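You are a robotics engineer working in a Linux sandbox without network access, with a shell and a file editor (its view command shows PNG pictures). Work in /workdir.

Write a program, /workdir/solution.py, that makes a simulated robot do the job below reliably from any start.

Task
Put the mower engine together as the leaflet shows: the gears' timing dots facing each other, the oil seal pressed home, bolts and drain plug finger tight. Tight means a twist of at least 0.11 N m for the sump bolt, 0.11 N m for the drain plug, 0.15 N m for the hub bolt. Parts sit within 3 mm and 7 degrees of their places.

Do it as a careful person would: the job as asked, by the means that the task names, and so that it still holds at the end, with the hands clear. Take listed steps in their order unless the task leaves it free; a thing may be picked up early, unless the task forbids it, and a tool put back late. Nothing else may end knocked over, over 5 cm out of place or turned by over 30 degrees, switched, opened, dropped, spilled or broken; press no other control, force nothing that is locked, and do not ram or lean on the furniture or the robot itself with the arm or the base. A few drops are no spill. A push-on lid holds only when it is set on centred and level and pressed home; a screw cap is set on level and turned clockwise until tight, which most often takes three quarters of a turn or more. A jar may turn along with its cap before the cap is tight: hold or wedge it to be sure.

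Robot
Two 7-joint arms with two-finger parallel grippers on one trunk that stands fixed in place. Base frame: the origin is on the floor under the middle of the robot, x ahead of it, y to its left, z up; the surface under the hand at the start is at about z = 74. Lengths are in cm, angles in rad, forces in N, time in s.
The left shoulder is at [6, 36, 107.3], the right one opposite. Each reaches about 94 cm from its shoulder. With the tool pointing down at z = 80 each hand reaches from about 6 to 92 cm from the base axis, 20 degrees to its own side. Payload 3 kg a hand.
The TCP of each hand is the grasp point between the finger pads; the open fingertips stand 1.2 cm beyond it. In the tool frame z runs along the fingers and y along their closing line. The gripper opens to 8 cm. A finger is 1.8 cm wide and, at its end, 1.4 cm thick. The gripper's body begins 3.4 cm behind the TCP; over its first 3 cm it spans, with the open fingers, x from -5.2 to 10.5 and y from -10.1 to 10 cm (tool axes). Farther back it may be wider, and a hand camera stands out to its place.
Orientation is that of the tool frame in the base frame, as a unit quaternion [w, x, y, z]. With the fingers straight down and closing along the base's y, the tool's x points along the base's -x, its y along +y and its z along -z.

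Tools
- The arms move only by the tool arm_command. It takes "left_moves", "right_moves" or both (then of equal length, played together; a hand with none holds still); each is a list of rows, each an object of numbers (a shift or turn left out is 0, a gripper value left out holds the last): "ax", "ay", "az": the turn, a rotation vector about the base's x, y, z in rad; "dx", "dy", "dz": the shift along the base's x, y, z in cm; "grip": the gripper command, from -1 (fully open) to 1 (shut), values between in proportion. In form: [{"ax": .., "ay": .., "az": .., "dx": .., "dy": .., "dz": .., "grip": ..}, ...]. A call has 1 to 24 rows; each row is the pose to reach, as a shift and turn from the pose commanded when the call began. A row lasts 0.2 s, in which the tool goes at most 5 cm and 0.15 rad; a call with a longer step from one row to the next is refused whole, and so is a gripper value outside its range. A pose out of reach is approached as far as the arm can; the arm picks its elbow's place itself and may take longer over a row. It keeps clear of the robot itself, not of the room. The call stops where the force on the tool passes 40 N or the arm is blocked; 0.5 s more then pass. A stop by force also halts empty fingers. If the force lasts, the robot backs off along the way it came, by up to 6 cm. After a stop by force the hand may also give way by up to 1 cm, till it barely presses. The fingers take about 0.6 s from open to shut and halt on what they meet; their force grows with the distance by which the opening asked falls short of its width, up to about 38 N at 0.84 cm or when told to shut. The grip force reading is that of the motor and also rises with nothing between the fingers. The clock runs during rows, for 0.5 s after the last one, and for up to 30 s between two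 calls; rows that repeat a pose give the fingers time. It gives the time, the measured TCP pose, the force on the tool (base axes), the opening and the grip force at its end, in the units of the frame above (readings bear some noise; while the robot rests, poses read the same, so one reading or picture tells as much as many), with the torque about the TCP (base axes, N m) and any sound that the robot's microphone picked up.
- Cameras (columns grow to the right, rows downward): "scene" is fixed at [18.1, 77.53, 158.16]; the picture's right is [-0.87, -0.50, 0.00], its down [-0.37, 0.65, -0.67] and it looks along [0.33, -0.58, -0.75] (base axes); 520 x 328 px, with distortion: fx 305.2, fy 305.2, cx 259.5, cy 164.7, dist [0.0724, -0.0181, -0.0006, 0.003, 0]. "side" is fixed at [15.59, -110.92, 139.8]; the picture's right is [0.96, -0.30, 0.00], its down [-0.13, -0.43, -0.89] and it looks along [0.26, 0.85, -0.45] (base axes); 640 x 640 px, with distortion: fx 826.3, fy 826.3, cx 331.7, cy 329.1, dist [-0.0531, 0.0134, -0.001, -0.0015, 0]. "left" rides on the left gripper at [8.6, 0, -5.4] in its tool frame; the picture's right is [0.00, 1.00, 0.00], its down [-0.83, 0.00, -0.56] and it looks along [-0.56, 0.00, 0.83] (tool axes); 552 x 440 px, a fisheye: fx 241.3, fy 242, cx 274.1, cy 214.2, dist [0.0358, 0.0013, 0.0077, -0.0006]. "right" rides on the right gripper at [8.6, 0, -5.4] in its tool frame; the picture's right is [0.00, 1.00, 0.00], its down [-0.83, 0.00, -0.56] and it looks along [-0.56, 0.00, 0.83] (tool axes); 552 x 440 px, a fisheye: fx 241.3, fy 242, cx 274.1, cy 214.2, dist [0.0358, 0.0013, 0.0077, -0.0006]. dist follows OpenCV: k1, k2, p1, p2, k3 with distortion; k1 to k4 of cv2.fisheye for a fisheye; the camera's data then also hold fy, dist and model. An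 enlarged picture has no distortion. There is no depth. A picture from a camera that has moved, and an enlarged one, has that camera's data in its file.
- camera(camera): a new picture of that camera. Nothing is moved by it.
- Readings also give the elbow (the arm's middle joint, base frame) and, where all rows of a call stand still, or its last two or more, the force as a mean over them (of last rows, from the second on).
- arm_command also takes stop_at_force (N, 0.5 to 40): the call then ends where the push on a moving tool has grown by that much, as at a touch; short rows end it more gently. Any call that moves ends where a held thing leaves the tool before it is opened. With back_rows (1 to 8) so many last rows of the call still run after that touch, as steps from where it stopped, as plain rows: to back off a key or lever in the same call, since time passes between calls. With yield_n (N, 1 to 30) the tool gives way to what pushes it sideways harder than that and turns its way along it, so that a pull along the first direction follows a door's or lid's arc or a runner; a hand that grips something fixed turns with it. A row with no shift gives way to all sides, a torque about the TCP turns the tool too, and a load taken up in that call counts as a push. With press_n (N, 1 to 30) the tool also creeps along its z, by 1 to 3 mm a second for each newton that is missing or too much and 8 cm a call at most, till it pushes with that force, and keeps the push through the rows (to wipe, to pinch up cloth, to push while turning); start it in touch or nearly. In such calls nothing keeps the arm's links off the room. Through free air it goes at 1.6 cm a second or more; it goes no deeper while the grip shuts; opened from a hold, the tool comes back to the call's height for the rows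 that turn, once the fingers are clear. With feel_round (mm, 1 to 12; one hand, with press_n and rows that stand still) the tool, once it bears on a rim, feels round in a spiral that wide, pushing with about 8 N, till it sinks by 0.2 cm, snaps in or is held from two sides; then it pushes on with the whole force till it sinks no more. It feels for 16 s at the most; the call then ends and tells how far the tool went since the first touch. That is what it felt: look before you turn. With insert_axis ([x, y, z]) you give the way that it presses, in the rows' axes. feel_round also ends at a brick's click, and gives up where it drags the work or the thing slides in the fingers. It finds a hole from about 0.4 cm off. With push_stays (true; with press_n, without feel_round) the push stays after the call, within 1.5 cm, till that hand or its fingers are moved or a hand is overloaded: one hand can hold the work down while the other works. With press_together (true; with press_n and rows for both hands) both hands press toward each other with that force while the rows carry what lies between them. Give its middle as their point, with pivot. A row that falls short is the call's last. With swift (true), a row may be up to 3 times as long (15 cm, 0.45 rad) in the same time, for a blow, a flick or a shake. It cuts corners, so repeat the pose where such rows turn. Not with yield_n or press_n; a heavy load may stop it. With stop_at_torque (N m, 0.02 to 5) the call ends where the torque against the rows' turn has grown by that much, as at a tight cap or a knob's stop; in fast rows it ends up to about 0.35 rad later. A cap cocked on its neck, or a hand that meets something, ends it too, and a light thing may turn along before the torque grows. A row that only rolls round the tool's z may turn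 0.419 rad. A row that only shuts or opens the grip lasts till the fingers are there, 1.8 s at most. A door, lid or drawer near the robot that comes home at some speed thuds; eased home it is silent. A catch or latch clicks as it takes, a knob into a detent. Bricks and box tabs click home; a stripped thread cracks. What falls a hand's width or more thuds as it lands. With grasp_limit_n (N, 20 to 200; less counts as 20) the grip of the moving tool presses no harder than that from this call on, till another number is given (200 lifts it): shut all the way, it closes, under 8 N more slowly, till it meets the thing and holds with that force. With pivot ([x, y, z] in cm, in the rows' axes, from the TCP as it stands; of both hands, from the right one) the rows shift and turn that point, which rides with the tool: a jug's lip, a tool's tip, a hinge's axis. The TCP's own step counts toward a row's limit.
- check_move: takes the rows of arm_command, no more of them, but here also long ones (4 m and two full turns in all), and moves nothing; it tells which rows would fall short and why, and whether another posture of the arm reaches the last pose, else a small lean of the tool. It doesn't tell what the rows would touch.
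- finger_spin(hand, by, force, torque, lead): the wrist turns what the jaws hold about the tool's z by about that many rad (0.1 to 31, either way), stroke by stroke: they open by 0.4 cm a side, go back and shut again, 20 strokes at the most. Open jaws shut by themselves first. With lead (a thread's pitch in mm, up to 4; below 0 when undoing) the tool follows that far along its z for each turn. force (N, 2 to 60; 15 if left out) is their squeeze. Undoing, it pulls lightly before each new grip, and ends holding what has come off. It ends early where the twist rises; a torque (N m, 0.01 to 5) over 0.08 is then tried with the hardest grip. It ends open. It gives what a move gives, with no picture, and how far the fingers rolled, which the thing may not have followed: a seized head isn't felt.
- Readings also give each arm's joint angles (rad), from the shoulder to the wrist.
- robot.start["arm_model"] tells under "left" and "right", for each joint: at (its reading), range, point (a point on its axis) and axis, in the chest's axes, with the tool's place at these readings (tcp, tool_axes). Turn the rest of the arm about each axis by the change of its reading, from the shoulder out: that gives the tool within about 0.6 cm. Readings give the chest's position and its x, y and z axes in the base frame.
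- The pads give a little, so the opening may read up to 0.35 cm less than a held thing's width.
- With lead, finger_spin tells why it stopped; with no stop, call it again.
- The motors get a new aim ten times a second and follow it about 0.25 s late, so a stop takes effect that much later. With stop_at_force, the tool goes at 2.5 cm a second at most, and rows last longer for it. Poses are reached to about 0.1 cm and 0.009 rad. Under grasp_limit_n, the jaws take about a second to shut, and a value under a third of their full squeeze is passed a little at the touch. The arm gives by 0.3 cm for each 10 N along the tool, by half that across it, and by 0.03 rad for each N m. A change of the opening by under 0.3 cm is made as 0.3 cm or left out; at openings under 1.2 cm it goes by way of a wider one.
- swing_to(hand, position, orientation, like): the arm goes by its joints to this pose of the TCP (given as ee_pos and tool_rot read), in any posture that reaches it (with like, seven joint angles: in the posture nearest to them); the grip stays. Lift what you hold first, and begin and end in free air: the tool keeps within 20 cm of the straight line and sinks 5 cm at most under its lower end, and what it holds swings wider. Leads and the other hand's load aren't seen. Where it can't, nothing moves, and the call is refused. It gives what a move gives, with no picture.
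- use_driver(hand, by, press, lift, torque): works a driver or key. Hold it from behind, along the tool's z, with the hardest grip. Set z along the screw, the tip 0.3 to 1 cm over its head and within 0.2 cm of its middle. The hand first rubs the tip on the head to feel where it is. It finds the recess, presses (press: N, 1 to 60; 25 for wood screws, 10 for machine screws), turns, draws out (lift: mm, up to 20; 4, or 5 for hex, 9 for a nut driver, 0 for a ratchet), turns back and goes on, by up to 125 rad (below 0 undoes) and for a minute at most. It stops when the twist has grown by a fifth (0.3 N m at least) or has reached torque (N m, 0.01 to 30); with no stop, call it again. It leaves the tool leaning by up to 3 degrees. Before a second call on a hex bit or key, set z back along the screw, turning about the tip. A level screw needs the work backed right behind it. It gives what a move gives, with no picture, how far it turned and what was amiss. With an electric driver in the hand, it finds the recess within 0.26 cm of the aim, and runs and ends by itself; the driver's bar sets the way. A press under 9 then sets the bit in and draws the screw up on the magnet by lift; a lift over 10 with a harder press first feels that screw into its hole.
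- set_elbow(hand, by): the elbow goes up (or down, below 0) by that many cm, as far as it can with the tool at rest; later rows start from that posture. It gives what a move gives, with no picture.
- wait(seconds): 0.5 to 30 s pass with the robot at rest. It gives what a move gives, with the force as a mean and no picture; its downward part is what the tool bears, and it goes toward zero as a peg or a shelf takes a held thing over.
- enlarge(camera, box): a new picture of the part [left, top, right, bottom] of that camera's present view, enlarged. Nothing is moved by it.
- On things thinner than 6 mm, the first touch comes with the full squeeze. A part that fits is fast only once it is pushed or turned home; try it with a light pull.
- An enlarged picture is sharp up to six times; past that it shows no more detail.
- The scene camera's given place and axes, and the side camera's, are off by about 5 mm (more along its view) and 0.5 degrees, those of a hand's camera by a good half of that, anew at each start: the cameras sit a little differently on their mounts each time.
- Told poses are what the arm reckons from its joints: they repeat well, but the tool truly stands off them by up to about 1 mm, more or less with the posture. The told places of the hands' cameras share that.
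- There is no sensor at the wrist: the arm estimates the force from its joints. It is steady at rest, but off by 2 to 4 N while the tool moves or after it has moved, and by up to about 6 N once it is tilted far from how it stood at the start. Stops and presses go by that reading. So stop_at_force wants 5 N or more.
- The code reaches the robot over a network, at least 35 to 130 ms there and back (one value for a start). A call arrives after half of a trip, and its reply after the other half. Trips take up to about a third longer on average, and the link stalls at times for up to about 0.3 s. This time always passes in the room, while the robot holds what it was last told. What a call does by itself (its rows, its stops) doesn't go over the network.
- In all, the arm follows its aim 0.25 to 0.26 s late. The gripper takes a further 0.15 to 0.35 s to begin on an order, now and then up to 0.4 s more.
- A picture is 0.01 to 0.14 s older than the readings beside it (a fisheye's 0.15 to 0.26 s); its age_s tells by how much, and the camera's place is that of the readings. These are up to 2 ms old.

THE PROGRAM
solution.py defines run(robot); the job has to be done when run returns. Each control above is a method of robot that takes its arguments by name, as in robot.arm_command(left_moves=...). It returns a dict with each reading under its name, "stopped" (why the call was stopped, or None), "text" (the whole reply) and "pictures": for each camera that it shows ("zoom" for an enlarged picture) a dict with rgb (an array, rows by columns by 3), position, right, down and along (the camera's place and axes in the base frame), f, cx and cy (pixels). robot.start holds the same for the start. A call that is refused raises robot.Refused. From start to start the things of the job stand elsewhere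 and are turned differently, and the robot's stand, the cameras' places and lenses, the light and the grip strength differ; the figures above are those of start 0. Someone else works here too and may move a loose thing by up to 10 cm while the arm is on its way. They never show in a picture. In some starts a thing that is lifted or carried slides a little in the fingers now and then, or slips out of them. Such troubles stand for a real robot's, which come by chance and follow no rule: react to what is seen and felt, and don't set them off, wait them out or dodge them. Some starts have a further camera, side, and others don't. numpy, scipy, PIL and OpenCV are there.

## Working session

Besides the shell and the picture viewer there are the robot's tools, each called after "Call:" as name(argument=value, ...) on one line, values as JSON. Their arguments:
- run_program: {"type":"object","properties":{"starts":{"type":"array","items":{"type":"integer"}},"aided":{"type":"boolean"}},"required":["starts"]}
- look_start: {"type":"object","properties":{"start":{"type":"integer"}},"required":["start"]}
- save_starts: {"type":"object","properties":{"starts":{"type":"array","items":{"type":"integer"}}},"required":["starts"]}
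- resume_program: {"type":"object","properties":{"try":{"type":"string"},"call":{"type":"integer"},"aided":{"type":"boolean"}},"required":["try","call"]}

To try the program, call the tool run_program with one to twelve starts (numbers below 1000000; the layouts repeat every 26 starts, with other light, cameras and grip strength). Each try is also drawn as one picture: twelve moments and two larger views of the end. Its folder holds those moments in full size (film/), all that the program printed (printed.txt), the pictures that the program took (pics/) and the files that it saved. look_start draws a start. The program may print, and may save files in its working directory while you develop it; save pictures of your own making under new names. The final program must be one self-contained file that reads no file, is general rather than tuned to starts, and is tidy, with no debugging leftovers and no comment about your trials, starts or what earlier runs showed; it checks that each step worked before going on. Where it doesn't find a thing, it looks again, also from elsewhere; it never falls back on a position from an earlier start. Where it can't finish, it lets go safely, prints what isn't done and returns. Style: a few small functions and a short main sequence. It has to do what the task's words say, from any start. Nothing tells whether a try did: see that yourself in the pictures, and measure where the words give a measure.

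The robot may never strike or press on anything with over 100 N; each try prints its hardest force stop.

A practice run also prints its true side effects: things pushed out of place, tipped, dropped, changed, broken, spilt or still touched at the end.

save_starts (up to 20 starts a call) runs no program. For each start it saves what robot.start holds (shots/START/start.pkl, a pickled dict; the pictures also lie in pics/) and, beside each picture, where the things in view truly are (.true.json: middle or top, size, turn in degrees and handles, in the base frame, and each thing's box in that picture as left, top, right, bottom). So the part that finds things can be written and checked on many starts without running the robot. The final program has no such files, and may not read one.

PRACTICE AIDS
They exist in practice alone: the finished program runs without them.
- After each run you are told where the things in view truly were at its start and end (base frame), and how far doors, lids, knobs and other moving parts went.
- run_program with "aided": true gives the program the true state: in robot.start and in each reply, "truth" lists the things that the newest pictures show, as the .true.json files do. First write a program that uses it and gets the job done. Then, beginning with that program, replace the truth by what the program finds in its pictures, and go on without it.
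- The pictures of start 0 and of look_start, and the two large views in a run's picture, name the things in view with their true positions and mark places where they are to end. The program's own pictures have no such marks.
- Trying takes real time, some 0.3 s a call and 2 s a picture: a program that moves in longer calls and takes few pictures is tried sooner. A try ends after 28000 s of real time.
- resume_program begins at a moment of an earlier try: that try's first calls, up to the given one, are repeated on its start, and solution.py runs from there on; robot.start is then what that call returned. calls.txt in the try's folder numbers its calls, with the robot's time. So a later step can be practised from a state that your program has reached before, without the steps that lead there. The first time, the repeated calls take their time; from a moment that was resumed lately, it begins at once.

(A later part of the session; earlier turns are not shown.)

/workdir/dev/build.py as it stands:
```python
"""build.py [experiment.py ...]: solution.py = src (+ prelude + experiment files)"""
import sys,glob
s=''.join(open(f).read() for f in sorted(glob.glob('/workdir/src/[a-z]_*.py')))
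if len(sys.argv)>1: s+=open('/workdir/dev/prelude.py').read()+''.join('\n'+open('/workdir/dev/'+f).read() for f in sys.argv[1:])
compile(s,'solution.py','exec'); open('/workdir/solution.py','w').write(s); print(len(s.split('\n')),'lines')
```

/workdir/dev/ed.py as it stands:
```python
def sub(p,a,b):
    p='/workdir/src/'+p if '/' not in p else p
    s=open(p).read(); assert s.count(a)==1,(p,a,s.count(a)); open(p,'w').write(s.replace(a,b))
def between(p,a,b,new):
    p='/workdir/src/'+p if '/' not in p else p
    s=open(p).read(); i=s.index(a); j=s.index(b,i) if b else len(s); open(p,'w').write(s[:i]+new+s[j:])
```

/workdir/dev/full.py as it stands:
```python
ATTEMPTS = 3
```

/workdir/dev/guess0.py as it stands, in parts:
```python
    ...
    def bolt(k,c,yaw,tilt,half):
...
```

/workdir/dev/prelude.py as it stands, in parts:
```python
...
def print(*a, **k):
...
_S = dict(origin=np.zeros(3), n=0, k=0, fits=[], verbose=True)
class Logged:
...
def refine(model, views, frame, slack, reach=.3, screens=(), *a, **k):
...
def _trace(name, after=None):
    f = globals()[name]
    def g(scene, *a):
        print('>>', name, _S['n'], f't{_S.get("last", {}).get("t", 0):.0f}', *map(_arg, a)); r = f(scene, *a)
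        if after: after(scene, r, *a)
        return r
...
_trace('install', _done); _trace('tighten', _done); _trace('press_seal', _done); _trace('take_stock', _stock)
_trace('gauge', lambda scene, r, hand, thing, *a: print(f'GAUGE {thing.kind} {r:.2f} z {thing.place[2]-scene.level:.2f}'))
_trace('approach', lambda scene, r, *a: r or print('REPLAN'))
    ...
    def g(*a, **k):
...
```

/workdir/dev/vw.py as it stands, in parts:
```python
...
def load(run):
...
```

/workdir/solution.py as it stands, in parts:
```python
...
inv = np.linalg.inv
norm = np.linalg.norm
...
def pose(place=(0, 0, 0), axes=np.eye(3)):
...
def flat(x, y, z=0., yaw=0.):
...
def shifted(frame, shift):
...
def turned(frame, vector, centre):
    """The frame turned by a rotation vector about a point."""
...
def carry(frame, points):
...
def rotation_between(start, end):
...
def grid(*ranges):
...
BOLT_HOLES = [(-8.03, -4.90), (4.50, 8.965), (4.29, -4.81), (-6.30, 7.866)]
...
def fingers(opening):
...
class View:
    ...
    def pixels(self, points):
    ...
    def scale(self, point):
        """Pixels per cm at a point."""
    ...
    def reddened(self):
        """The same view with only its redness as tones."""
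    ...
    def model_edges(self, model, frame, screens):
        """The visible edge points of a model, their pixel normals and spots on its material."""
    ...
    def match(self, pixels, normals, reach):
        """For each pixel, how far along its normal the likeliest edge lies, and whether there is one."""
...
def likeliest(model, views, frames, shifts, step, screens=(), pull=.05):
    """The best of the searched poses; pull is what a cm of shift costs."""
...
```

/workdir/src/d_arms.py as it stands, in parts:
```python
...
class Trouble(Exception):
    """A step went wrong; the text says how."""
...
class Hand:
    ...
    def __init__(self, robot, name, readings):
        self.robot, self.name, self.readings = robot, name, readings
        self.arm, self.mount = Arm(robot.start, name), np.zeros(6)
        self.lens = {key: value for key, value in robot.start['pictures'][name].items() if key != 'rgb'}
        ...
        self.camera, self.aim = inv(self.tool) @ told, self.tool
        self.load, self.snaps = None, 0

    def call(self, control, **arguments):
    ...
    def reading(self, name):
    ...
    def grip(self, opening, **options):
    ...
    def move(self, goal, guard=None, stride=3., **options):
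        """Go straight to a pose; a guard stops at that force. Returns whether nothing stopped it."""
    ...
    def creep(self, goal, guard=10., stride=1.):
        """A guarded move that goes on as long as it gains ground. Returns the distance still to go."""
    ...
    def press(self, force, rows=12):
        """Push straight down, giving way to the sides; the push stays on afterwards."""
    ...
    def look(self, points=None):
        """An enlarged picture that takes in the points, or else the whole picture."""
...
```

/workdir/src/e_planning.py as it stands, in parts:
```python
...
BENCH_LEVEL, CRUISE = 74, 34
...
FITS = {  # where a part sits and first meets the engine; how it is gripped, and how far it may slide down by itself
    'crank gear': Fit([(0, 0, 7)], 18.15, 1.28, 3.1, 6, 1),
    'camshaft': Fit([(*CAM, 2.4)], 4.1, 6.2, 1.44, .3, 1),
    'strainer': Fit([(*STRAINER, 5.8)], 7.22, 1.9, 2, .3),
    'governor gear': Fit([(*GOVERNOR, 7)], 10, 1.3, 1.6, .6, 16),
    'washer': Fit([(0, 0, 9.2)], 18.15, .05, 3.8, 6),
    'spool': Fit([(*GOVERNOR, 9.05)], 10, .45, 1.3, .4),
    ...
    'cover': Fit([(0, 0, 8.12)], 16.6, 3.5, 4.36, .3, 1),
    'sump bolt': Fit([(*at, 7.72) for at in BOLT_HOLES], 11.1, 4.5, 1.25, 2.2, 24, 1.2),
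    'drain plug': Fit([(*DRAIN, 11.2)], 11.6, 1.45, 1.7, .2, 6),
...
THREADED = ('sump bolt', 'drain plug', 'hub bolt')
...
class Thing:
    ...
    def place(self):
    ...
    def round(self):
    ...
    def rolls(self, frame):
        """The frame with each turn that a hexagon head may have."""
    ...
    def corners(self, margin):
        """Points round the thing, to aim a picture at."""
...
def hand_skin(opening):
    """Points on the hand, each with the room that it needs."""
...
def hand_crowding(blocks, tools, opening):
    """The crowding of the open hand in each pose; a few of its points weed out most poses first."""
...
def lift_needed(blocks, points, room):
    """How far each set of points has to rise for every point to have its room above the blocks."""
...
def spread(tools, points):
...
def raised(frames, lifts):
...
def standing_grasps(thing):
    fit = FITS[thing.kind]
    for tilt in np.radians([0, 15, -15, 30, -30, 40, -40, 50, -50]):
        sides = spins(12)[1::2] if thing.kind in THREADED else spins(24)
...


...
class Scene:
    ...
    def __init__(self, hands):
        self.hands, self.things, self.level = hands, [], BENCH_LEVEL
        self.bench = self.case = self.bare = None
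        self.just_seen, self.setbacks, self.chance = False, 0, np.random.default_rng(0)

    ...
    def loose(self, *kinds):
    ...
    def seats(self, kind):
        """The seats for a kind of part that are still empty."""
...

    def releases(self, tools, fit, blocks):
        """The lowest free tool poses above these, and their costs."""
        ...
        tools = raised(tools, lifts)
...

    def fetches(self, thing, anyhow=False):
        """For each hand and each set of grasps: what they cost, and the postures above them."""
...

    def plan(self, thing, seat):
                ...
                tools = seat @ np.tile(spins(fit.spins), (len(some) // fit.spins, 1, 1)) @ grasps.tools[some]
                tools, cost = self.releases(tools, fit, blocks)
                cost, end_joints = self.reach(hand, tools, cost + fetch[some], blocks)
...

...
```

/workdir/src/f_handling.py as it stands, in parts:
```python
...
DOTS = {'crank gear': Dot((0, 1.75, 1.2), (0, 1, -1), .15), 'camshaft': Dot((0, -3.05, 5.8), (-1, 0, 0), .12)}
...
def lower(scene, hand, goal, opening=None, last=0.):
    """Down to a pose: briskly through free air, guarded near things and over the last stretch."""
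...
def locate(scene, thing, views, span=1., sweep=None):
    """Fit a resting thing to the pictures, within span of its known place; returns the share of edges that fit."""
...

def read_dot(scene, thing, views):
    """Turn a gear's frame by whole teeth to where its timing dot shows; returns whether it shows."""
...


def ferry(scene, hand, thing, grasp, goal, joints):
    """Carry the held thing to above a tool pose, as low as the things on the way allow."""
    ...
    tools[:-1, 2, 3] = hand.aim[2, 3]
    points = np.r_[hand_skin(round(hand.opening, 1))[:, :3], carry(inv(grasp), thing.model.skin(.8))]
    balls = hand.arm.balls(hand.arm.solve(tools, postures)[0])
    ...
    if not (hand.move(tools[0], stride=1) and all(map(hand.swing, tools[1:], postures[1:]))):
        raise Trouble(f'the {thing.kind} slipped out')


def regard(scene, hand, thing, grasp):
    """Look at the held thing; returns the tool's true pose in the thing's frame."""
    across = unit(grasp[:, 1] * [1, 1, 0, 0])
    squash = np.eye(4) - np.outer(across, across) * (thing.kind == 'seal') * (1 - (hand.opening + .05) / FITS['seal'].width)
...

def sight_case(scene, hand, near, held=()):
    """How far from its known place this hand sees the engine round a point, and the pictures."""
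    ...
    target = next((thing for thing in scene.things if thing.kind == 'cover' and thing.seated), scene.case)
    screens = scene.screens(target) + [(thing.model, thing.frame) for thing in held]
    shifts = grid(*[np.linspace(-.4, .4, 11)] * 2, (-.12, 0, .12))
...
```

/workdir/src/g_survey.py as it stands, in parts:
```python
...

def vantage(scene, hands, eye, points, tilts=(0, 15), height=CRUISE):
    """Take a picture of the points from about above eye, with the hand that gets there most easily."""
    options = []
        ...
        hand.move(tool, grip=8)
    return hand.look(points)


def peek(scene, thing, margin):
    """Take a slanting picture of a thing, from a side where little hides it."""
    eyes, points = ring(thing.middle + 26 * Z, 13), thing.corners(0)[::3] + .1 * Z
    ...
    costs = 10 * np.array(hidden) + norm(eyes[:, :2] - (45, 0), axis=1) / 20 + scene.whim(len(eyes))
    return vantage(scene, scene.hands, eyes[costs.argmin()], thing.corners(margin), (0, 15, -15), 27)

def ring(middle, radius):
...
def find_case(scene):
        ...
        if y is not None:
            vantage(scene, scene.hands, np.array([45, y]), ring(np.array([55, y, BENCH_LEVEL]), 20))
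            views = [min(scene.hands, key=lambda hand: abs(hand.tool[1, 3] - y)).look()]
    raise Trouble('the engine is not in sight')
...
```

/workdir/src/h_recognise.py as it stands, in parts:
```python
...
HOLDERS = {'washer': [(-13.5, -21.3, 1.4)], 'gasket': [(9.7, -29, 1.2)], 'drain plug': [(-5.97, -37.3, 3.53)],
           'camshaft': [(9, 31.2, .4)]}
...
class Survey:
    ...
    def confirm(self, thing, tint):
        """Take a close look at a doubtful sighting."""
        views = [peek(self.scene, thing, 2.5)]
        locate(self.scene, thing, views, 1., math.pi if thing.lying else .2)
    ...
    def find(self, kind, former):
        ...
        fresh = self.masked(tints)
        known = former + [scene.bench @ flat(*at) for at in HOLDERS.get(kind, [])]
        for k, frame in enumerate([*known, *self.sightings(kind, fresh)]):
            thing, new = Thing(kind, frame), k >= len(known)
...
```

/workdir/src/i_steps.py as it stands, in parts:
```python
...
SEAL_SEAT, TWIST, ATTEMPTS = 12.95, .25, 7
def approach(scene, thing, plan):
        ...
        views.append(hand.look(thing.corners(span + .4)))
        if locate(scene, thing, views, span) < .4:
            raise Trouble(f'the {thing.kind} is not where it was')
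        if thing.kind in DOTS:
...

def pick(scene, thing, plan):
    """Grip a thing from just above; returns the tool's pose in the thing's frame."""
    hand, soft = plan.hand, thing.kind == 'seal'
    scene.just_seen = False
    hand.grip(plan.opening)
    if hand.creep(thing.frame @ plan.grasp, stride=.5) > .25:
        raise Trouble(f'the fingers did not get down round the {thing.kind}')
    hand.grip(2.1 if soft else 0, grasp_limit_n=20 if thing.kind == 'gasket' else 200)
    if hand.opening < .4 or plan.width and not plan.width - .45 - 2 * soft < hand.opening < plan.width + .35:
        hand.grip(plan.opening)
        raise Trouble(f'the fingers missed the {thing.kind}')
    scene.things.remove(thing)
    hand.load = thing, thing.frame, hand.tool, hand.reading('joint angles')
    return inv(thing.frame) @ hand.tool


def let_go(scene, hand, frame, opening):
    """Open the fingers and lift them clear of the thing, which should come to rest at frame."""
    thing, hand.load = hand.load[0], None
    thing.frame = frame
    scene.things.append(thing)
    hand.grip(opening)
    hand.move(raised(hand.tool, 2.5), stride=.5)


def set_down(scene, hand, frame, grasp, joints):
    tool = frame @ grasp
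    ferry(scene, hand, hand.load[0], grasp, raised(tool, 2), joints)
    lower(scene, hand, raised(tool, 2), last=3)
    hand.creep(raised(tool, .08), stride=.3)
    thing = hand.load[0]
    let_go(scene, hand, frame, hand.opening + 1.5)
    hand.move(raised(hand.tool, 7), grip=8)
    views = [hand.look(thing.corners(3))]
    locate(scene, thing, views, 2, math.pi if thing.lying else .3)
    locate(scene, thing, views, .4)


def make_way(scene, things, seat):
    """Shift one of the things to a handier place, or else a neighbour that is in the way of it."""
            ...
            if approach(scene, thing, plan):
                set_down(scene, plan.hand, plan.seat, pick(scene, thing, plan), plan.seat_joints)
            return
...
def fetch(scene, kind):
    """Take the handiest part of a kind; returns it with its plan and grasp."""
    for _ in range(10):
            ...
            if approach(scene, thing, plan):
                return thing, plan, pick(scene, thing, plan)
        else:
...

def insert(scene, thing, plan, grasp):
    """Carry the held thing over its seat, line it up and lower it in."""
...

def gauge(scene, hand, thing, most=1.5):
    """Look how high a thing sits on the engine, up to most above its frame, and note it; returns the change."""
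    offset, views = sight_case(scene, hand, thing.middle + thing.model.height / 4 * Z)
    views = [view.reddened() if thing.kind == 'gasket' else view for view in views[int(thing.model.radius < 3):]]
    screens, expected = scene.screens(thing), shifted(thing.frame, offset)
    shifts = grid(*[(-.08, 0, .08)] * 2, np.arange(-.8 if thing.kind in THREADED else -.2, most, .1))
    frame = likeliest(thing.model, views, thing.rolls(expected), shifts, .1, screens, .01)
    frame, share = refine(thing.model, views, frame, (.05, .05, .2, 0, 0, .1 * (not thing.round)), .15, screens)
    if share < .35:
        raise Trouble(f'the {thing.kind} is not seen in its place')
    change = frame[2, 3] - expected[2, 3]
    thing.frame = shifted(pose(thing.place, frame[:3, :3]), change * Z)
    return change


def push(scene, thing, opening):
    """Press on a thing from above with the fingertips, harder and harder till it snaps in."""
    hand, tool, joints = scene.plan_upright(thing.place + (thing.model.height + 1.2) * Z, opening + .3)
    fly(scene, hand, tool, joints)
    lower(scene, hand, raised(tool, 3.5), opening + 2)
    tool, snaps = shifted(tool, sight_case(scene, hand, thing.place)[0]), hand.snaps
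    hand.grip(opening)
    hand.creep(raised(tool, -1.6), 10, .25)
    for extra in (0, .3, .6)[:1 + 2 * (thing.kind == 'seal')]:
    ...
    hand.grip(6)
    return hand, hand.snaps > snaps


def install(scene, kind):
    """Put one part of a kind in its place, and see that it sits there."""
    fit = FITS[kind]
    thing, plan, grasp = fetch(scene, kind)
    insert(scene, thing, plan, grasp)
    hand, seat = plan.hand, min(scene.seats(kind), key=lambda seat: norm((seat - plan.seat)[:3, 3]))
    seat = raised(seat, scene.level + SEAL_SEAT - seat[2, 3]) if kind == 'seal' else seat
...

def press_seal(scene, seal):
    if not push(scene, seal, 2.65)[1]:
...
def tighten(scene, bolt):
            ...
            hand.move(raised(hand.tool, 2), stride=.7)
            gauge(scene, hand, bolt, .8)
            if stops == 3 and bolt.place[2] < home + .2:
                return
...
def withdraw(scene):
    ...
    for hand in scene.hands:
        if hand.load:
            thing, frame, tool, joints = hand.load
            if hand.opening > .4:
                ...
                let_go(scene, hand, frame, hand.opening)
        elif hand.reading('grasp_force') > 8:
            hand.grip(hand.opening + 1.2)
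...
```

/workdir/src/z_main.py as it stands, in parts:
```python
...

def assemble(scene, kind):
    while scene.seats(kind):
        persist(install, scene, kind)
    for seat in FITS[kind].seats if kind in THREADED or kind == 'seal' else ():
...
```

```bash
cd /workdir; cp -r src /tmp/src_039; cat > /tmp/e.py <<'EOF'
from ed import *
# planning: closed fingers count too; long slides are dear
between('e_planning.py', "    def releases(self", "    def fetches(self", '''    def releases(self, tools, fit, width, blocks):
        """The lowest tool poses above these that leave room for the fingers, shut and open; and their costs."""
        skin = np.r_[hand_skin(round(width - .1, 2)), hand_skin(fit.width + fit.play)]
        lifts = lift_needed(blocks, spread(tools, skin), skin[:, 3] + .1)
        tools = raised(tools, lifts)
        cost = np.where(lifts > fit.drop, np.inf, .3 * lifts + np.maximum(0, lifts - 2.5))
        cost[lifts <= fit.drop] += hand_crowding(blocks, tools[lifts <= fit.drop], fit.width + fit.play)
        return tools, cost + 3 * np.maximum(0, -tools[:, 2, 0] - .3)

''')
sub('e_planning.py', "self.releases(tools, fit, blocks)", "self.releases(tools, fit, grasps.width, blocks)")
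sub('e_planning.py', "[0, 15, -15, 30, -30, 40, -40, 50, -50]", "[0, 15, -15, 30, -30, 40, -40, 50, -50, 58]")
sub('e_planning.py', "(*at, 7.72) for at in BOLT_HOLES], 11.1, 4.5, 1.25, 2.2,", "(*at, 7.72) for at in BOLT_HOLES], 11.1, 4.5, 1.25, 2.5,")
# the hand knows its load and grasp
sub('d_arms.py', "        self.load, self.snaps = None, 0\n", "        self.load = self.grasp = self.origin = None\n        self.snaps = 0\n")
sub('f_handling.py', "def ferry(scene, hand, thing, grasp, goal, joints):", "def ferry(scene, hand, goal, joints):")
sub('f_handling.py', "carry(inv(grasp), thing.model.skin(.8))", "carry(inv(hand.grasp), hand.load.model.skin(.8))")
sub('f_handling.py', "f'the {thing.kind} slipped out'", "f'the {hand.load.kind} slipped out'")
sub('f_handling.py', '''def regard(scene, hand, thing, grasp):
    """Look at the held thing; returns the tool's true pose in the thing's frame."""
''', '''def regard(scene, hand):
    """Look at the held thing, and note how it sits in the fingers."""
    thing, grasp = hand.load, hand.grasp
''')
sub('f_handling.py', "    return inv(thing.frame) @ hand.tool\n", "    hand.grasp = inv(thing.frame) @ hand.tool\n")
sub('f_handling.py', "def sight_case(scene, hand, near, held=()):", "def sight_case(scene, hand, near):")
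sub('f_handling.py', "[(thing.model, thing.frame) for thing in held]", "([(hand.load.model, hand.load.frame)] if hand.load else [])")
# station / peek give the hand
sub('g_survey.py', '''def vantage(scene, hands, eye, points, tilts=(0, 15), height=CRUISE):
    """Take a picture of the points from about above eye, with the hand that gets there most easily."""''',
'''def station(scene, hands, eye, points, tilts=(0, 15), height=CRUISE):
    """Bring a camera to about above eye, facing the points; returns the hand that got there most easily."""''')
sub('g_survey.py', '''    return hand.look(points)


def peek(scene, thing, margin):
    """Take a slanting picture of a thing, from a side where little hides it."""''', '''    return hand


def vantage(scene, hands, eye, points, *ways):
    return station(scene, hands, eye, points, *ways).look(points)


def peek(scene, thing):
    """Station a hand for a slanting view of a thing, from a side where little hides it."""''')
sub('g_survey.py', "    return vantage(scene, scene.hands, eyes[costs.argmin()], thing.corners(margin), (0, 15, -15), 27)", "    return station(scene, scene.hands, eyes[costs.argmin()], thing.corners(2.5), (0, 15, -15), 27)")
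sub('g_survey.py', "            vantage(scene, scene.hands, np.array([45, y]), ring(np.array([55, y, BENCH_LEVEL]), 20))\n            views = [min(scene.hands, key=lambda hand: abs(hand.tool[1, 3] - y)).look()]",
 "            views = [station(scene, scene.hands, np.array([45, y]), ring(np.array([55, y, BENCH_LEVEL]), 20)).look()]")
sub('h_recognise.py', "views = [peek(self.scene, thing, 2.5)]", "views = [peek(self.scene, thing).look(thing.corners(2.5))]")
sub('h_recognise.py', "known = former + [scene.bench @ flat(*at) for at in HOLDERS.get(kind, [])]",
  "known = former + [scene.bench @ flat(*at) for at in HOLDERS.get(kind, [])]\n        known += scene.seats(kind) if kind == scene.task else []")
sub('e_planning.py', "self.bench = self.case = self.bare = None", "self.bench = self.case = self.bare = self.task = None")
f='i_steps.py'
sub(f, "        if locate(scene, thing, views, span) < .4:\n", "        if min(locate(scene, thing, views, span), shows(scene, thing, views[-1]) + .1) < .4:\n")
sub('f_handling.py', "def read_dot(", '''def shows(scene, thing, view):
    """The share of a thing's edges that one picture has where they are expected; 1 if it can't tell."""
    points, normals, _ = view.model_edges(thing.model, thing.frame, scene.screens(thing))
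    return view.match(view.pixels(points), normals, max(2., .1 * view.scale(thing.place)))[1].mean() if len(points) > 20 else 1


def read_dot(''')
between(f, "def pick(", "def make_way(", '''def pick(scene, thing, plan):
    """Grip a thing from just above."""
    hand, soft = plan.hand, thing.kind == 'seal'
    scene.just_seen = False
    hand.grip(plan.opening)
    if hand.creep(thing.frame @ plan.grasp, stride=.5) > .25:
        raise Trouble(f'the fingers did not get down round the {thing.kind}')
    hand.grip(2.1 if soft else 0, grasp_limit_n=20 if thing.kind == 'gasket' else 200)
    if hand.opening < .4 or plan.width and not plan.width - .45 - 2 * soft < hand.opening < plan.width + .35:
        hand.grip(plan.opening)
        raise Trouble(f'the fingers missed the {thing.kind}')
    scene.things.remove(thing)
    hand.load, hand.grasp, hand.origin = thing, inv(thing.frame) @ hand.tool, (thing.frame, hand.reading('joint angles'))


def let_go(scene, hand, frame, opening):
    """Open the fingers and lift them clear of the thing, which should come to rest at frame."""
    hand.load.frame = frame
    scene.things.append(hand.load)
    hand.load = None
    hand.grip(opening)
    hand.move(raised(hand.tool, 2.5), stride=.5)


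def set_down(scene, hand, frame, joints):
    thing, tool = hand.load, frame @ hand.grasp
    ferry(scene, hand, raised(tool, 2), joints)
    with contextlib.suppress(Trouble):
        lower(scene, hand, raised(tool, 2), last=3)
        hand.creep(raised(tool, .08), stride=.3)
    let_go(scene, hand, frame, hand.opening + 1.5)
    hand.move(raised(hand.tool, 7), grip=8)
    views = [hand.look(thing.corners(3))]
    locate(scene, thing, views, 2, math.pi if thing.lying else .3)
    locate(scene, thing, views, .4)


''')
sub(f, "                set_down(scene, plan.hand, plan.seat, pick(scene, thing, plan), plan.seat_joints)", "                pick(scene, thing, plan)\n                set_down(scene, plan.hand, plan.seat, plan.seat_joints)")
sub(f, "returns it with its plan and grasp.", "returns the plan for it.")
sub(f, "                return thing, plan, pick(scene, thing, plan)", "                pick(scene, thing, plan)\n                return plan")
between(f, "def insert(", "def gauge(", '''def insert(scene, plan):
    """Carry the held thing over its seat, line it up and lower it in."""
    hand, thing, fit = plan.hand, plan.hand.load, FITS[plan.hand.load.kind]
    depth = max(0, scene.level + fit.mouth - plan.seat[2, 3])
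    goal = plan.seat @ hand.grasp
    ferry(scene, hand, raised(goal, depth + .8), plan.seat_joints)
    for nudge in .12 * np.array([0 * X, 0 * X, X, -X, Y, -Y]):
        lower(scene, hand, raised(goal, depth + .8), last=2)
        regard(scene, hand)
        mouth = (*plan.seat[:2, 3], scene.level + min(fit.mouth, 11))
        seat = turned(plan.seat, rotation_between(plan.seat, thing.frame)[2] * (fit.spins in (6, 24)) * Z, plan.seat[:3, 3])
        goal = shifted(seat, sight_case(scene, hand, mouth)[0] + nudge) @ hand.grasp
        hand.move(raised(goal, depth + .4), stride=.5)
        left = hand.creep(goal, 10, .25)
        if thing.kind == 'dowel' and left > .15:
            hand.press(25)
            hand.press(2, 5)
            left = hand.tool[2, 3] - goal[2, 3]
        if left < max(.15, min(.5, depth - .5)):
            return
    raise Trouble(f'the {thing.kind} does not go in')


''')
between(f, "def gauge(", "def push(", '''def gauge(scene, hand, thing, most=1.5):
    """Look how high a thing sits on the engine, up to most above its frame; returns its frame and the share that fits."""
    offset, views = sight_case(scene, hand, thing.middle + thing.model.height / 4 * Z)
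    views = [view.reddened() if thing.kind == 'gasket' else view for view in views[int(thing.model.radius < 3):]]
    screens, expected = scene.screens(thing), shifted(thing.frame, offset)
    shifts = grid(*[(-.08, 0, .08)] * 2, np.arange(-.8 if thing.kind in THREADED else -.2, most, .1))
    frame = likeliest(thing.model, views, thing.rolls(expected), shifts, .1, screens, .01)
    frame, share = refine(thing.model, views, frame, (.05, .05, .2, 0, 0, .1 * (not thing.round)), .15, screens)
    return raised(pose(thing.place, frame[:3, :3]), frame[2, 3] - expected[2, 3]), share


def excess(scene, hand, thing, most=1.5, allowed=math.inf):
    """How far above its frame a thing sits, which is noted; bad news is checked from another side."""
    frame, share = gauge(scene, hand, thing, most)
    if share < .35 or frame[2, 3] - thing.place[2] > allowed:
        frame, share = max((frame, share - .1), gauge(scene, peek(scene, thing), thing, most), key=lambda fit: fit[1])
    if share < .35:
        raise Trouble(f'the {thing.kind} is not seen in its place')
    above, thing.frame = frame[2, 3] - thing.place[2], frame
    return above


''')
between(f, "def install(", "def press_seal(", '''def inspect(scene, hand, thing, most):
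    """See that a thing sits in the seat that its frame gives, and the right way round."""
    kind, seat = thing.kind, thing.frame
    allowed = .6 if kind == 'seal' or kind in THREADED else .25
    above = excess(scene, hand, thing, most, math.inf if kind == 'dowel' else allowed)
    if kind == 'dowel' and above > .18:
        above += excess(scene, push(scene, thing, 0)[0], thing, allowed=allowed - above)
    if above > allowed:
        raise Trouble(f'the {kind} sits {above:.1f} cm too high')
    if kind in DOTS:
        over_dot = carry(seat, 3 * np.array(DOTS[kind].place))
        seen = (read_dot(scene, thing, [hand.look(thing.corners(.5))])
                or read_dot(scene, thing, [vantage(scene, scene.hands, over_dot, thing.corners(1), (0, 15), 27)]))
        if not seen or abs(rotation_between(seat, thing.frame)[2]) > .09:
            raise Trouble(f'the dot on the {kind} does not face the other gear')
    thing.frame, thing.seated = thing.frame if kind in THREADED else seat, True


def install(scene, kind):
    """Put one part of a kind in its place, unless it is there already."""
    for thing, seat in itertools.product(scene.loose(kind), scene.seats(kind)):
        if norm(thing.place - seat[:3, 3]) < .5:
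            found, thing.frame = thing.frame, seat
            with contextlib.suppress(Trouble):
                return inspect(scene, peek(scene, thing), thing, 1.5)
            thing.frame = found
    plan = fetch(scene, kind)
    thing, seat = plan.hand.load, min(scene.seats(kind), key=lambda seat: norm((seat - plan.seat)[:3, 3]))
    insert(scene, plan)
    seat = raised(seat, scene.level + SEAL_SEAT - seat[2, 3]) if kind == 'seal' else seat
    let_go(scene, plan.hand, seat, FITS[kind].width + FITS[kind].play)
    inspect(scene, plan.hand, thing, plan.seat[2, 3] - seat[2, 3] + 1.5)


''')
sub(f, "            gauge(scene, hand, bolt, .8)\n", "            frame, share = gauge(scene, hand, bolt, .8)\n            bolt.frame = frame if share > .35 else bolt.frame\n")
between(f, "        if hand.load:\n", "        elif hand.reading('grasp_force')", '''        if hand.load and hand.opening > .4:
            set_down(scene, hand, *hand.origin)
        elif hand.load:
            let_go(scene, hand, hand.origin[0], hand.opening)
''')
sub('z_main.py', "def assemble(scene, kind):\n", "def assemble(scene, kind):\n    scene.task = kind\n")
p='/workdir/dev/prelude.py'
sub(p, "_trace('gauge', lambda scene, r, hand, thing, *a: print(f'GAUGE {thing.kind} {r:.2f} z {thing.place[2]-scene.level:.2f}'))", "_trace('gauge', lambda scene, r, hand, thing, *a: print(f'GAUGE {thing.kind} {r[0][2,3]-thing.place[2]:.2f} z {r[0][2,3]-scene.level:.2f} share {r[1]:.2f}'))")
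sub(p, "def g(scene, *a):\n        print('>>', name, _S['n'], f't{_S.get(\"last\", {}).get(\"t\", 0):.0f}', *map(_arg, a)); r = f(scene, *a)", "def g(scene, *a, **k):\n        print('>>', name, _S['n'], f't{_S.get(\"last\", {}).get(\"t\", 0):.0f}', *map(_arg, a)); r = f(scene, *a, **k)")
EOF
dev/r /tmp/e.py && cat dev/chain.py && python3 dev/build.py full.py && python3 -m pyflakes solution.py 2>/dev/null | head
```

```text
"""offline: plan the whole rest of the job from a checkpoint"""
from lib import *
def chain(sc):
    for kind in FITS:
        shifts=0
        while sc.seats(kind):
            t0=time.time()
            options=[(plan,thing) for thing in sc.loose(kind) for seat in sc.seats(kind) if (plan:=sc.plan(thing,seat))]
            if not options:
                seat=sc.seats(kind)[0]; shifts+=1
                for thing in sc.loose(kind):
                    p=sc.plan_shift(thing,seat)
                    print('   ',kind,rel(sc,thing.frame)[:3,3].round(1),'no plan; shift',p and (round(p.cost,1),p.hand.name,rel(sc,p.seat)[:3,3].round(1)),round(time.time()-t0))
                    if p: thing.frame=p.seat; break
                else: print('   FAIL',kind); break
                if shifts>4: break
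                continue
            p,thing=min(options,key=lambda o:o[0].cost); seat=min(sc.seats(kind),key=lambda s:norm((s-p.seat)[:3,3]))
            print(f'{kind[:6]} {p.cost:.1f}{p.hand.name[0]} {time.time()-t0:.0f}s',end=' | ')
            thing.frame,thing.seated=seat,True
        if kind in THREADED:
            for t in [t for t in sc.things if t.kind==kind and t.seated]:
                t.frame=raised(t.frame,0)
                try: print('turn',np.degrees(sc.plan_turning(t.place+FITS[kind].tips*Z,FITS[kind].width+1.1)[3]).round(),end=' | ')
                except Trouble as e: print('FAIL',e)
    print()
if __name__=='__main__':
    for a in sys.argv[1:]:
        run,n=a.split(':'); print('==',a); chain(offline(run,int(n)))
1989 lines
```

```bash
cd /workdir; sed -i "s|print(f'{kind\[:6\]} {p.cost:.1f}{p.hand.name\[0\]} {time.time()-t0:.0f}s',end=' . ')|print(f'{kind[:6]} {p.cost:.1f}{p.hand.name[0]} t{180-np.degrees(tilt_of(p.seat@p.grasp)):.0f} d{p.seat[2,3]-seat[2,3]:.1f}',end=' \| ')|" dev/chain.py; (dev/r dev/chain.py 039_start0:70 039_start5:75 > /tmp/c1.txt 2>&1 &) ; dev/r dev/chain.py 039_start9:74 039_start12:74; sleep 20; cat /tmp/c1.txt
```

```text
== 039_start9:74
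crank  5.0l t50 d0.8 | camsha 1.9l t15 d0.0 | strain 4.2r t40 d0.2 | govern 3.6l t30 d0.0 | washer 4.3l t58 d0.0 | spool 2.7l t15 d0.0 | dowel 2.0r t0 d0.0 | dowel 2.1r t0 d0.0 | gasket 6.8r t50 d0.8 | cover 4.2l t50 d0.0 | sump b 3.0r t69 d0.0 | sump b 3.8l t84 d1.5 | sump b 6.9l t69 d0.0 |     sump bolt [-10.7 -44.1   0.4] no plan; shift (np.float64(5.0), 'right', array([-5.9, 20.5,  0.4])) 4
sump b 2.9l t69 d1.7 | turn 120.0 | turn 120.0 | turn 120.0 | turn 100.0 | drain  2.0r t0 d0.0 | turn 100.0 | seal 2.0l t15 d0.0 | pulley 1.9l t0 d0.2 | hub 1.3r t15 d0.0 |     hub bolt [-14.1  15.3   0.4] no plan; shift (np.float64(6.1), 'left', array([-9.1, 23.2,  0.4])) 4
hub bo 4.3l t59 d0.0 | turn 120.0 | 
== 039_start12:74
crank  7.8l t15 d5.7 | camsha 1.8l t15 d0.0 | strain 3.8l t40 d0.2 | govern 2.8l t15 d0.0 | washer 4.5l t50 d0.0 | spool 2.6l t0 d0.0 | dowel 1.9l t0 d0.0 | dowel 2.6r t15 d0.0 | gasket 6.8r t50 d0.8 | cover 4.7l t50 d0.0 | sump b 2.5l t68 d1.7 | sump b 3.7r t84 d1.5 |     sump bolt [ 13.3 -13.3   0.4] no plan; shift (np.float64(6.8), 'right', array([ 17.7, -33.2,   0.4])) 4
sump b 4.0r t83 d1.5 |     sump bolt [ -2.  -16.7   0.4] no plan; shift (np.float64(10.8), 'right', array([ 20.1, -34.6,   0.4])) 7
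sump b 3.4r t68 d0.0 | turn 100.0 | turn 120.0 | turn 120.0 | turn 120.0 | drain  2.0r t0 d0.0 | turn 100.0 | seal 1.3r t0 d0.0 | pulley 2.0l t0 d0.2 | hub 2.0l t30 d0.0 |     hub bolt [22.7  7.   0.4] no plan; shift (np.float64(8.7), 'left', array([-8.7, 31. ,  0.4])) 19
hub bo 2.6r t44 d0.0 | turn 120.0 | 
```

```bash
cd /workdir; cat /tmp/c1.txt; cat > /tmp/e.py <<'EOF'
from ed import *
sub('e_planning.py', ".3 * lifts + np.maximum(0, lifts - 2.5))", ".3 * lifts)")
sub('e_planning.py', "18.15, 1.28, 3.1, 6, 1)", "18.15, 1.28, 3.1, 1.3, 1)")
sub('e_planning.py', "18.15, .05, 3.8, 6)", "18.15, .05, 3.8, 1)")
EOF
dev/r /tmp/e.py; python3 dev/build.py full.py
```

```text
== 039_start0:70
crank  5.0l t50 d0.8 | camsha 1.8r t15 d0.0 | strain 3.8l t40 d0.2 | govern 3.0l t15 d0.0 | washer 4.5l t50 d0.0 | spool 3.0l t15 d0.0 | dowel 1.9l t0 d0.0 | dowel 2.2r t0 d0.0 | gasket 6.4r t40 d0.8 | cover 3.7l t58 d0.0 | sump b 2.9l t68 d0.0 | sump b 4.6r t53 d2.0 |     sump bolt [-15.7 -37.    0.4] no plan; shift (np.float64(5.7), 'right', array([-10.2,  23.3,   0.4])) 5
sump b 2.7l t69 d1.7 |     sump bolt [-13.8  -8.2   0.4] no plan; shift (np.float64(8.8), 'left', array([-9.4, 24.2,  0.4])) 4
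sump b 5.1r t84 d1.5 | turn 120.0 | turn 120.0 | turn 120.0 | turn 100.0 | drain  2.1r t0 d0.0 | turn 100.0 | seal 1.8r t0 d0.0 | pulley 1.9l t0 d0.2 | hub 0.7l t0 d0.0 |     hub bolt [-3.4  9.6  1. ] no plan; shift (np.float64(13.7), 'right', array([-10.8,  23.1,   0.4])) 13
hub bo 2.6r t59 d0.0 | turn 120.0 | 
== 039_start5:75
crank  8.4r t30 d5.6 | camsha 2.2l t0 d0.0 | strain 4.4l t40 d0.2 | govern 3.5l t0 d0.0 | washer 4.8r t58 d0.0 |     spool [13.1  3.1  0.2] no plan; shift (np.float64(7.1), 'left', array([ 24., -34.,   0.])) 3
spool 2.5r t0 d0.0 | dowel 2.0l t0 d0.0 | dowel 2.0l t0 d0.0 | gasket 7.1r t50 d0.8 | cover 3.7l t58 d0.0 | sump b 2.4l t68 d1.7 | sump b 3.2l t84 d1.5 | sump b 3.8r t69 d0.0 |     sump bolt [ 17.5 -10.3   0.4] no plan; shift (np.float64(6.0), 'left', array([ 22.6, -34.2,   0.4])) 4
sump b 3.2l t68 d0.0 | turn 120.0 | turn 100.0 | turn 120.0 | turn 120.0 | drain  2.2r t0 d0.0 | turn 100.0 | seal 1.3l t0 d0.0 | pulley 1.9l t0 d0.2 | hub 0.7l t0 d0.0 |     hub bolt [17.1  0.3  0.4] no plan; shift (np.float64(5.6), 'left', array([ 22.1, -32.4,   0.4])) 2
hub bo 2.6r t59 d0.0 | turn 120.0 | 
1989 lines
```

Call:
run_program(starts=[0,5,9,12], aided=true)

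```text
start 0: the program ran to its end; ended at 1820 s after 1024 calls; force stops 5, the hardest at 43 N; side effects: en seal is still touched; picture: runs/040_start0/film.png
truly, at the start (base frame, cm): crank gear middle [74.5, 35.2, 75.1], turned -44.0 degrees; camshaft middle [45.2, 25.7, 78.0], turned 4.0 degrees; governor gear middle [70.9, 15.2, 75.1], turned 104.0 degrees; governor spool middle [64.6, 13.3, 74.7], turned 79.0 degrees; oil strainer middle [42.7, -25.3, 75.5], turned -86.0 degrees; thrust washer middle [39.5, -18.5, 75.5], turned -90.0 degrees; dowel pin middle [75.2, -19.3, 75.2], turned -74.0 degrees; dowel pin middle [38.4, -10.7, 75.2], turned 82.0 degrees; sump gasket middle [61.1, -23.8, 75.3], turned -90.0 degrees; sump cover middle [46.2, 45.4, 76.6], turned -100.0 degrees; drive pulley middle [73.2, 25.0, 74.9], turned 44.0 degrees; drive hub middle [55.9, 26.7, 75.6], turned -152.0 degrees; oil seal middle [70.3, -2.4, 74.4], turned -92.0 degrees; sump bolt middle [35.9, -24.2, 74.6], turned -108.0 degrees; sump bolt middle [35.1, -35.5, 74.6], turned -31.0 degrees; sump bolt middle [40.7, -7.6, 74.7], turned 27.0 degrees
truly, at the end (base frame, cm): crank gear middle [53.0, 2.8, 82.1], turned -90.0 degrees; camshaft middle [53.0, 8.2, 80.4], turned -90.0 degrees; governor gear middle [48.0, 6.9, 82.1], turned -70.0 degrees; oil strainer middle [47.6, 0.4, 81.3], turned -41.0 degrees; thrust washer middle [53.0, 2.8, 83.3], turned -15.0 degrees; dowel pin middle [51.1, -3.5, 82.1], turned 99.0 degrees; dowel pin middle [52.1, 13.9, 82.0], turned -9.0 degrees; sump gasket middle [51.3, 5.2, 82.1], turned -90.0 degrees; sump cover middle [51.3, 5.2, 84.8], turned -90.0 degrees; drive pulley middle [73.2, 25.0, 74.9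], turned 44.0 degrees; drive hub middle [55.9, 26.7, 75.6], turned -152.0 degrees; oil seal middle [30.1, -57.7, 111.6], turned 5.0 degrees; sump bolt middle [57.3, -2.0, 83.6], turned -38.0 degrees; sump bolt middle [46.7, 10.7, 83.6], turned 118.0 degrees; sump bolt middle [45.0, -2.1, 83.6], turned -95.0 degrees; sump bolt middle [57.5, 11.8, 83.8], turned 130.0 degrees
Not done: seal, pulley, hub, hub bolt (the seal does not snap in).
SUM t1820 1024 calls ['the seal does not snap in.', 'the seal does not snap in.', 'the seal does not snap in.']

start 5: the program ran to its end; ended at 697 s after 348 calls; force stops 0; side effects: none; picture: runs/040_start5/film.png
truly, at the start (base frame, cm): crank gear middle [33.6, 24.1, 75.1], turned -130.0 degrees; camshaft middle [80.2, 57.2, 78.0], turned -166.0 degrees; governor gear middle [62.3, 29.2, 75.1], turned 36.0 degrees; governor spool middle [61.0, 20.9, 74.7], turned 114.0 degrees; oil strainer middle [39.3, 2.5, 75.5], turned 130.0 degrees; thrust washer middle [34.5, -3.5, 75.5], turned -90.0 degrees; dowel pin middle [33.8, 4.5, 75.2], turned -98.0 degrees; dowel pin middle [30.4, -6.9, 75.2], turned -27.0 degrees; sump gasket middle [56.1, -8.8, 75.3], turned -90.0 degrees; sump cover middle [42.7, 46.0, 76.6], turned -86.0 degrees; drive pulley middle [59.6, 42.6, 74.9], turned 36.0 degrees; drive hub middle [69.2, 40.5, 75.6], turned 82.0 degrees; oil seal middle [68.9, 12.3, 74.4], turned -170.0 degrees; sump bolt middle [67.8, 8.7, 74.7], turned -70.0 degrees; sump bolt middle [60.3, 7.0, 74.6], turned -151.0 degrees; sump bolt middle [36.6, -25.6, 74.7], turned 115.0 degrees
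truly, at the end (base frame, cm): crank gear middle [48.0, 17.8, 82.1], turned -91.0 degrees; camshaft middle [48.0, 23.2, 80.4], turned -89.0 degrees; governor gear middle [43.0, 21.9, 82.1], turned -3.0 degrees; governor spool middle [61.0, 20.9, 74.7], turned 114.0 degrees; oil strainer middle [42.6, 15.4, 81.3], turned 160.0 degrees; thrust washer middle [48.0, 17.8, 83.3], turned 136.0 degrees; dowel pin middle [33.8, 4.5, 75.2], turned -98.0 degrees; dowel pin middle [30.4, -6.9, 75.2], turned -27.0 degrees; sump gasket middle [56.1, -8.8, 75.3], turned -90.0 degrees; sump cover middle [42.7, 46.0, 76.6], turned -86.0 degrees; drive pulley middle [59.6, 42.6, 74.9], turned 36.0 degrees; drive hub middle [69.2, 40.5, 75.6], turned 82.0 degrees; oil seal middle [68.9, 12.3, 74.4], turned -170.0 degrees; sump bolt middle [67.8, 8.7, 74.7], turned -70.0 degrees; sump bolt middle [60.3, 7.0, 74.6], turned -151.0 degrees; sump bolt middle [36.6, -25.6, 74.7], turned 115.0 degrees
Not done: spool, dowel, gasket, cover, sump bolt, drain plug, seal, pulley, hub, hub bolt (the spool is not where it was).
SUM t697 348 calls ['the hand met something on its way down.', 'the spool is not where it was.', 'the spool is not where it was.', 'the spool is not where it was.']

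start 9: the program ran to its end; ended at 1195 s after 693 calls; force stops 0; side effects: none; picture: runs/040_start9/film.png
truly, at the start (base frame, cm): crank gear middle [76.4, 39.9, 75.1], turned -28.0 degrees; camshaft middle [45.6, 11.5, 78.0], turned 26.0 degrees; governor gear middle [88.4, 55.4, 75.1], turned 53.0 degrees; governor spool middle [75.4, 9.9, 74.7], turned -174.0 degrees; oil strainer middle [55.8, -34.6, 75.5], turned -9.0 degrees; thrust washer middle [44.5, -13.5, 75.5], turned -90.0 degrees; dowel pin middle [80.3, -13.8, 75.2], turned -68.0 degrees; dowel pin middle [58.8, -38.7, 75.2], turned -153.0 degrees; sump gasket middle [66.1, -18.8, 75.3], turned -90.0 degrees; sump cover middle [50.3, 43.3, 76.6], turned 111.0 degrees; drive pulley middle [62.0, 26.3, 74.9], turned -58.0 degrees; drive hub middle [72.2, 1.5, 75.6], turned -152.0 degrees; oil seal middle [70.2, 16.8, 74.4], turned 89.0 degrees; sump bolt middle [44.9, -2.3, 74.6], turned 176.0 degrees; sump bolt middle [48.9, -34.2, 74.6], turned 174.0 degrees; sump bolt middle [63.4, -31.2, 75.2], turned -91.0 degrees
truly, at the end (base frame, cm): crank gear middle [58.0, 7.8, 82.1], turned -90.0 degrees; camshaft middle [58.0, 13.2, 80.4], turned -90.0 degrees; governor gear middle [53.0, 11.9, 82.1], turned 64.0 degrees; governor spool middle [53.0, 11.9, 83.8], turned -38.0 degrees; oil strainer middle [52.6, 5.4, 81.3], turned -114.0 degrees; thrust washer middle [58.0, 7.8, 83.3], turned -20.0 degrees; dowel pin middle [56.1, 1.5, 82.3], turned 157.0 degrees; dowel pin middle [57.1, 18.9, 82.0], turned 60.0 degrees; sump gasket middle [56.4, 10.2, 82.1], turned -90.0 degrees; sump cover middle [56.4, 10.2, 84.8], turned -90.0 degrees; drive pulley middle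 [62.0, 26.3, 74.9], turned -58.0 degrees; drive hub middle [72.2, 1.5, 75.6], turned -152.0 degrees; oil seal middle [70.2, 16.8, 74.4], turned 89.0 degrees; sump bolt middle [62.5, 16.8, 84.3], turned 36.0 degrees; sump bolt middle [51.7, 15.7, 84.3], turned 129.0 degrees; sump bolt middle [63.9, 1.5, 75.3], turned 141.0 degrees
Not done: sump bolt, drain plug, seal, pulley, hub, hub bolt (the sump bolt is not in sight).
SUM t1195 693 calls ['the sump bolt is not seen in its place.', 'the sump bolt is not in sight.', 'no hand gets at the sump bolt.', 'the sump bolt is not in sight.']

start 12: the program ran to its end; ended at 2046 s after 1142 calls; force stops 3, the hardest at 42 N; side effects: none; picture: runs/040_start12/film.png
truly, at the start (base frame, cm): crank gear middle [73.9, 17.9, 75.1], turned 36.0 degrees; camshaft middle [72.0, 34.0, 78.4], turned -140.0 degrees; governor gear middle [73.3, 57.4, 75.1], turned -92.0 degrees; governor spool middle [73.5, 46.0, 74.7], turned 30.0 degrees; oil strainer middle [45.8, -24.0, 75.5], turned -73.0 degrees; thrust washer middle [49.5, -18.5, 75.5], turned -90.0 degrees; dowel pin middle [49.7, 0.0, 75.2], turned 122.0 degrees; dowel pin middle [45.5, -19.8, 75.2], turned -107.0 degrees; sump gasket middle [71.1, -23.8, 75.3], turned -90.0 degrees; sump cover middle [53.2, 25.5, 76.6], turned -108.0 degrees; drive pulley middle [85.2, 42.7, 74.9], turned -53.0 degrees; drive hub middle [91.7, 33.4, 75.6], turned 155.0 degrees; oil seal middle [46.2, 9.9, 74.4], turned -52.0 degrees; sump bolt middle [48.4, -10.8, 74.6], turned 85.0 degrees; sump bolt middle [77.6, -8.3, 74.7], turned -32.0 degrees; sump bolt middle [46.9, -40.7, 74.6], turned -153.0 degrees
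truly, at the end (base frame, cm): crank gear middle [63.0, 2.8, 82.1], turned -90.0 degrees; camshaft middle [63.0, 8.2, 80.4], turned -90.0 degrees; governor gear middle [58.0, 6.9, 82.1], turned 154.0 degrees; oil strainer middle [57.6, 0.4, 81.3], turned 17.0 degrees; thrust washer middle [63.0, 2.8, 83.3], turned -35.0 degrees; dowel pin middle [61.0, -3.5, 82.0], turned 169.0 degrees; dowel pin middle [62.1, 13.9, 82.0], turned 164.0 degrees; sump gasket middle [61.4, 5.2, 82.1], turned -90.0 degrees; sump cover middle [61.4, 5.1, 84.8], turned -90.0 degrees; drive pulley middle [85.2, 42.7, 74.9], turned -53.0 degrees; drive hub middle [91.7, 33.4, 75.6], turned 155.0 degrees; oil seal middle [61.4, 2.3, 89.1], turned -87.0 degrees; sump bolt middle [67.5, 11.8, 83.9], turned 171.0 degrees; sump bolt middle [55.0, -2.1, 83.6], turned 21.0 degrees; sump bolt middle [67.3, -2.0, 83.6], turned -74.0 degrees; sump bolt middle [56.7, 10.7, 83.6], turned 11.0 degrees
Not done: seal, pulley, hub, hub bolt (the seal does not snap in).
SUM t2046 1142 calls ['the sump bolt slipped out.', 'the fingers missed the drain plug.', 'the fingers missed the drain plug.', 'the seal does not snap in.', 'the seal does not snap in.', 'the seal does not snap in.']
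```

```bash
cd /workdir; cat > dev/ov <<'EOF'
#!/bin/bash
# ov RUN: one-line overview of a run
grep -E '^(>> (install|tighten|press_seal|make_way)|Trouble|GAUGE|REPLAN)' /workdir/runs/$1/log.txt | sed -E 's/^>> (install|tighten|press_seal|make_way) ([0-9]+) t[0-9]+ ?/\1@\2 /; s/^install//; s/^GAUGE [a-z ]+ (-?[0-9.]+) z ([0-9.]+) share 0?/ \1\/\2\//; s/@\[[^]]*\]//; s/ +/ /g' | tr '\n' ';' | sed 's/; /,/g' | cut -c${2:-1}-${3:-4000}; echo
EOF
chmod +x dev/ov; for s in 0 12; do dev/ov 040_start$s; done
```

```text
@78 crank gear,0.04/7.04/.84;@112 camshaft,0.05/2.45/.78;@141 strainer,0.02/5.82/.75;@170 governor gear,0.06/7.06/.86;@207 washer,-0.05/9.15/.94;@236 spool,0.04/9.09/.84;@267 dowel,-0.01/6.79/.83;@300 dowel,0.16/6.96/.75;@333 gasket,0.02/8.02/.89;@362 cover,-0.03/8.09/.78;@394 sump bolt,0.02/7.74/.79;@424 sump bolt,-0.11/7.61/.65;@462 sump bolt;make_way@462 ,0.06/7.78/.82;@516 sump bolt;make_way@516 ,-0.01/7.71/.83;tighten@570 sump bolt,-0.04/7.33/.81,-0.07/6.96/.80,-0.07/6.92/.80;tighten@635 sump bolt,-0.28/7.38/.74,-0.08/7.26/.75,-0.09/7.17/.83;tighten@680 sump bolt,0.05/7.38/.74,-0.07/7.03/.83,0.00/6.99/.00;tighten@750 sump bolt,-0.22/7.23/.79,0.05/7.04/.76,-0.10/6.90/.86;@812 drain plug,-0.04/11.16/.71;tighten@844 drain plug,-0.07/10.76/.71,0.03/10.46/.74,-0.21/10.17/.60;@908 seal,0.14/13.09/.65;press_seal@935 seal;Trouble: the seal does not snap in.;press_seal@973 seal;Trouble: the seal does not snap in.;press_seal@1008 seal;Trouble: the seal does not snap in.;

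@78 crank gear;make_way@78 ;REPLAN,-0.06/6.94/.75;@138 camshaft,0.08/2.48/.77;@167 strainer,0.13/5.93/.67;@195 governor gear,0.05/7.05/.84;@226 washer,0.13/9.33/.69;@255 spool,0.11/9.16/.85;@284 dowel,-0.02/6.78/.80;@318 dowel,0.09/6.89/.86;@349 gasket,0.03/8.03/.89;@377 cover,0.11/8.23/.74;@408 sump bolt,-0.02/7.70/.76;@437 sump bolt,0.13/7.85/.75;@470 sump bolt;make_way@470 ;Trouble: the sump bolt slipped out.;@507 sump bolt;make_way@507 ,0.03/7.75/.77;@561 sump bolt;make_way@561 ,0.01/7.73/.79;tighten@617 sump bolt,-0.07/7.35/.82,0.05/7.07/.80,-0.14/6.89/.85;tighten@679 sump bolt,-0.32/7.21/.70,-0.07/7.14/.67;tighten@719 sump bolt,-0.23/7.38/.74,-0.02/7.08/.73,-0.04/6.95/.78,-0.04/6.95/.78;tighten@800 sump bolt,-0.22/7.22/.73,0.07/7.06/.69,-0.05/6.94/.73;@864 drain plug;Trouble: the fingers missed the drain plug.;@898 drain plug;Trouble: the fingers missed the drain plug.;@929 drain plug,-0.02/11.18/.69;tighten@961 drain plug,-0.07/10.77/.75,-0.00/10.47/.67,0.13/10.52/.73;@1025 seal,-0.01/12.94/.52;press_seal@1052 seal;Trouble: the seal does not snap in.;press_seal@1089 seal;Trouble: the seal does not snap in.;press_seal@1125 seal;Trouble: the seal does not snap in.;
```

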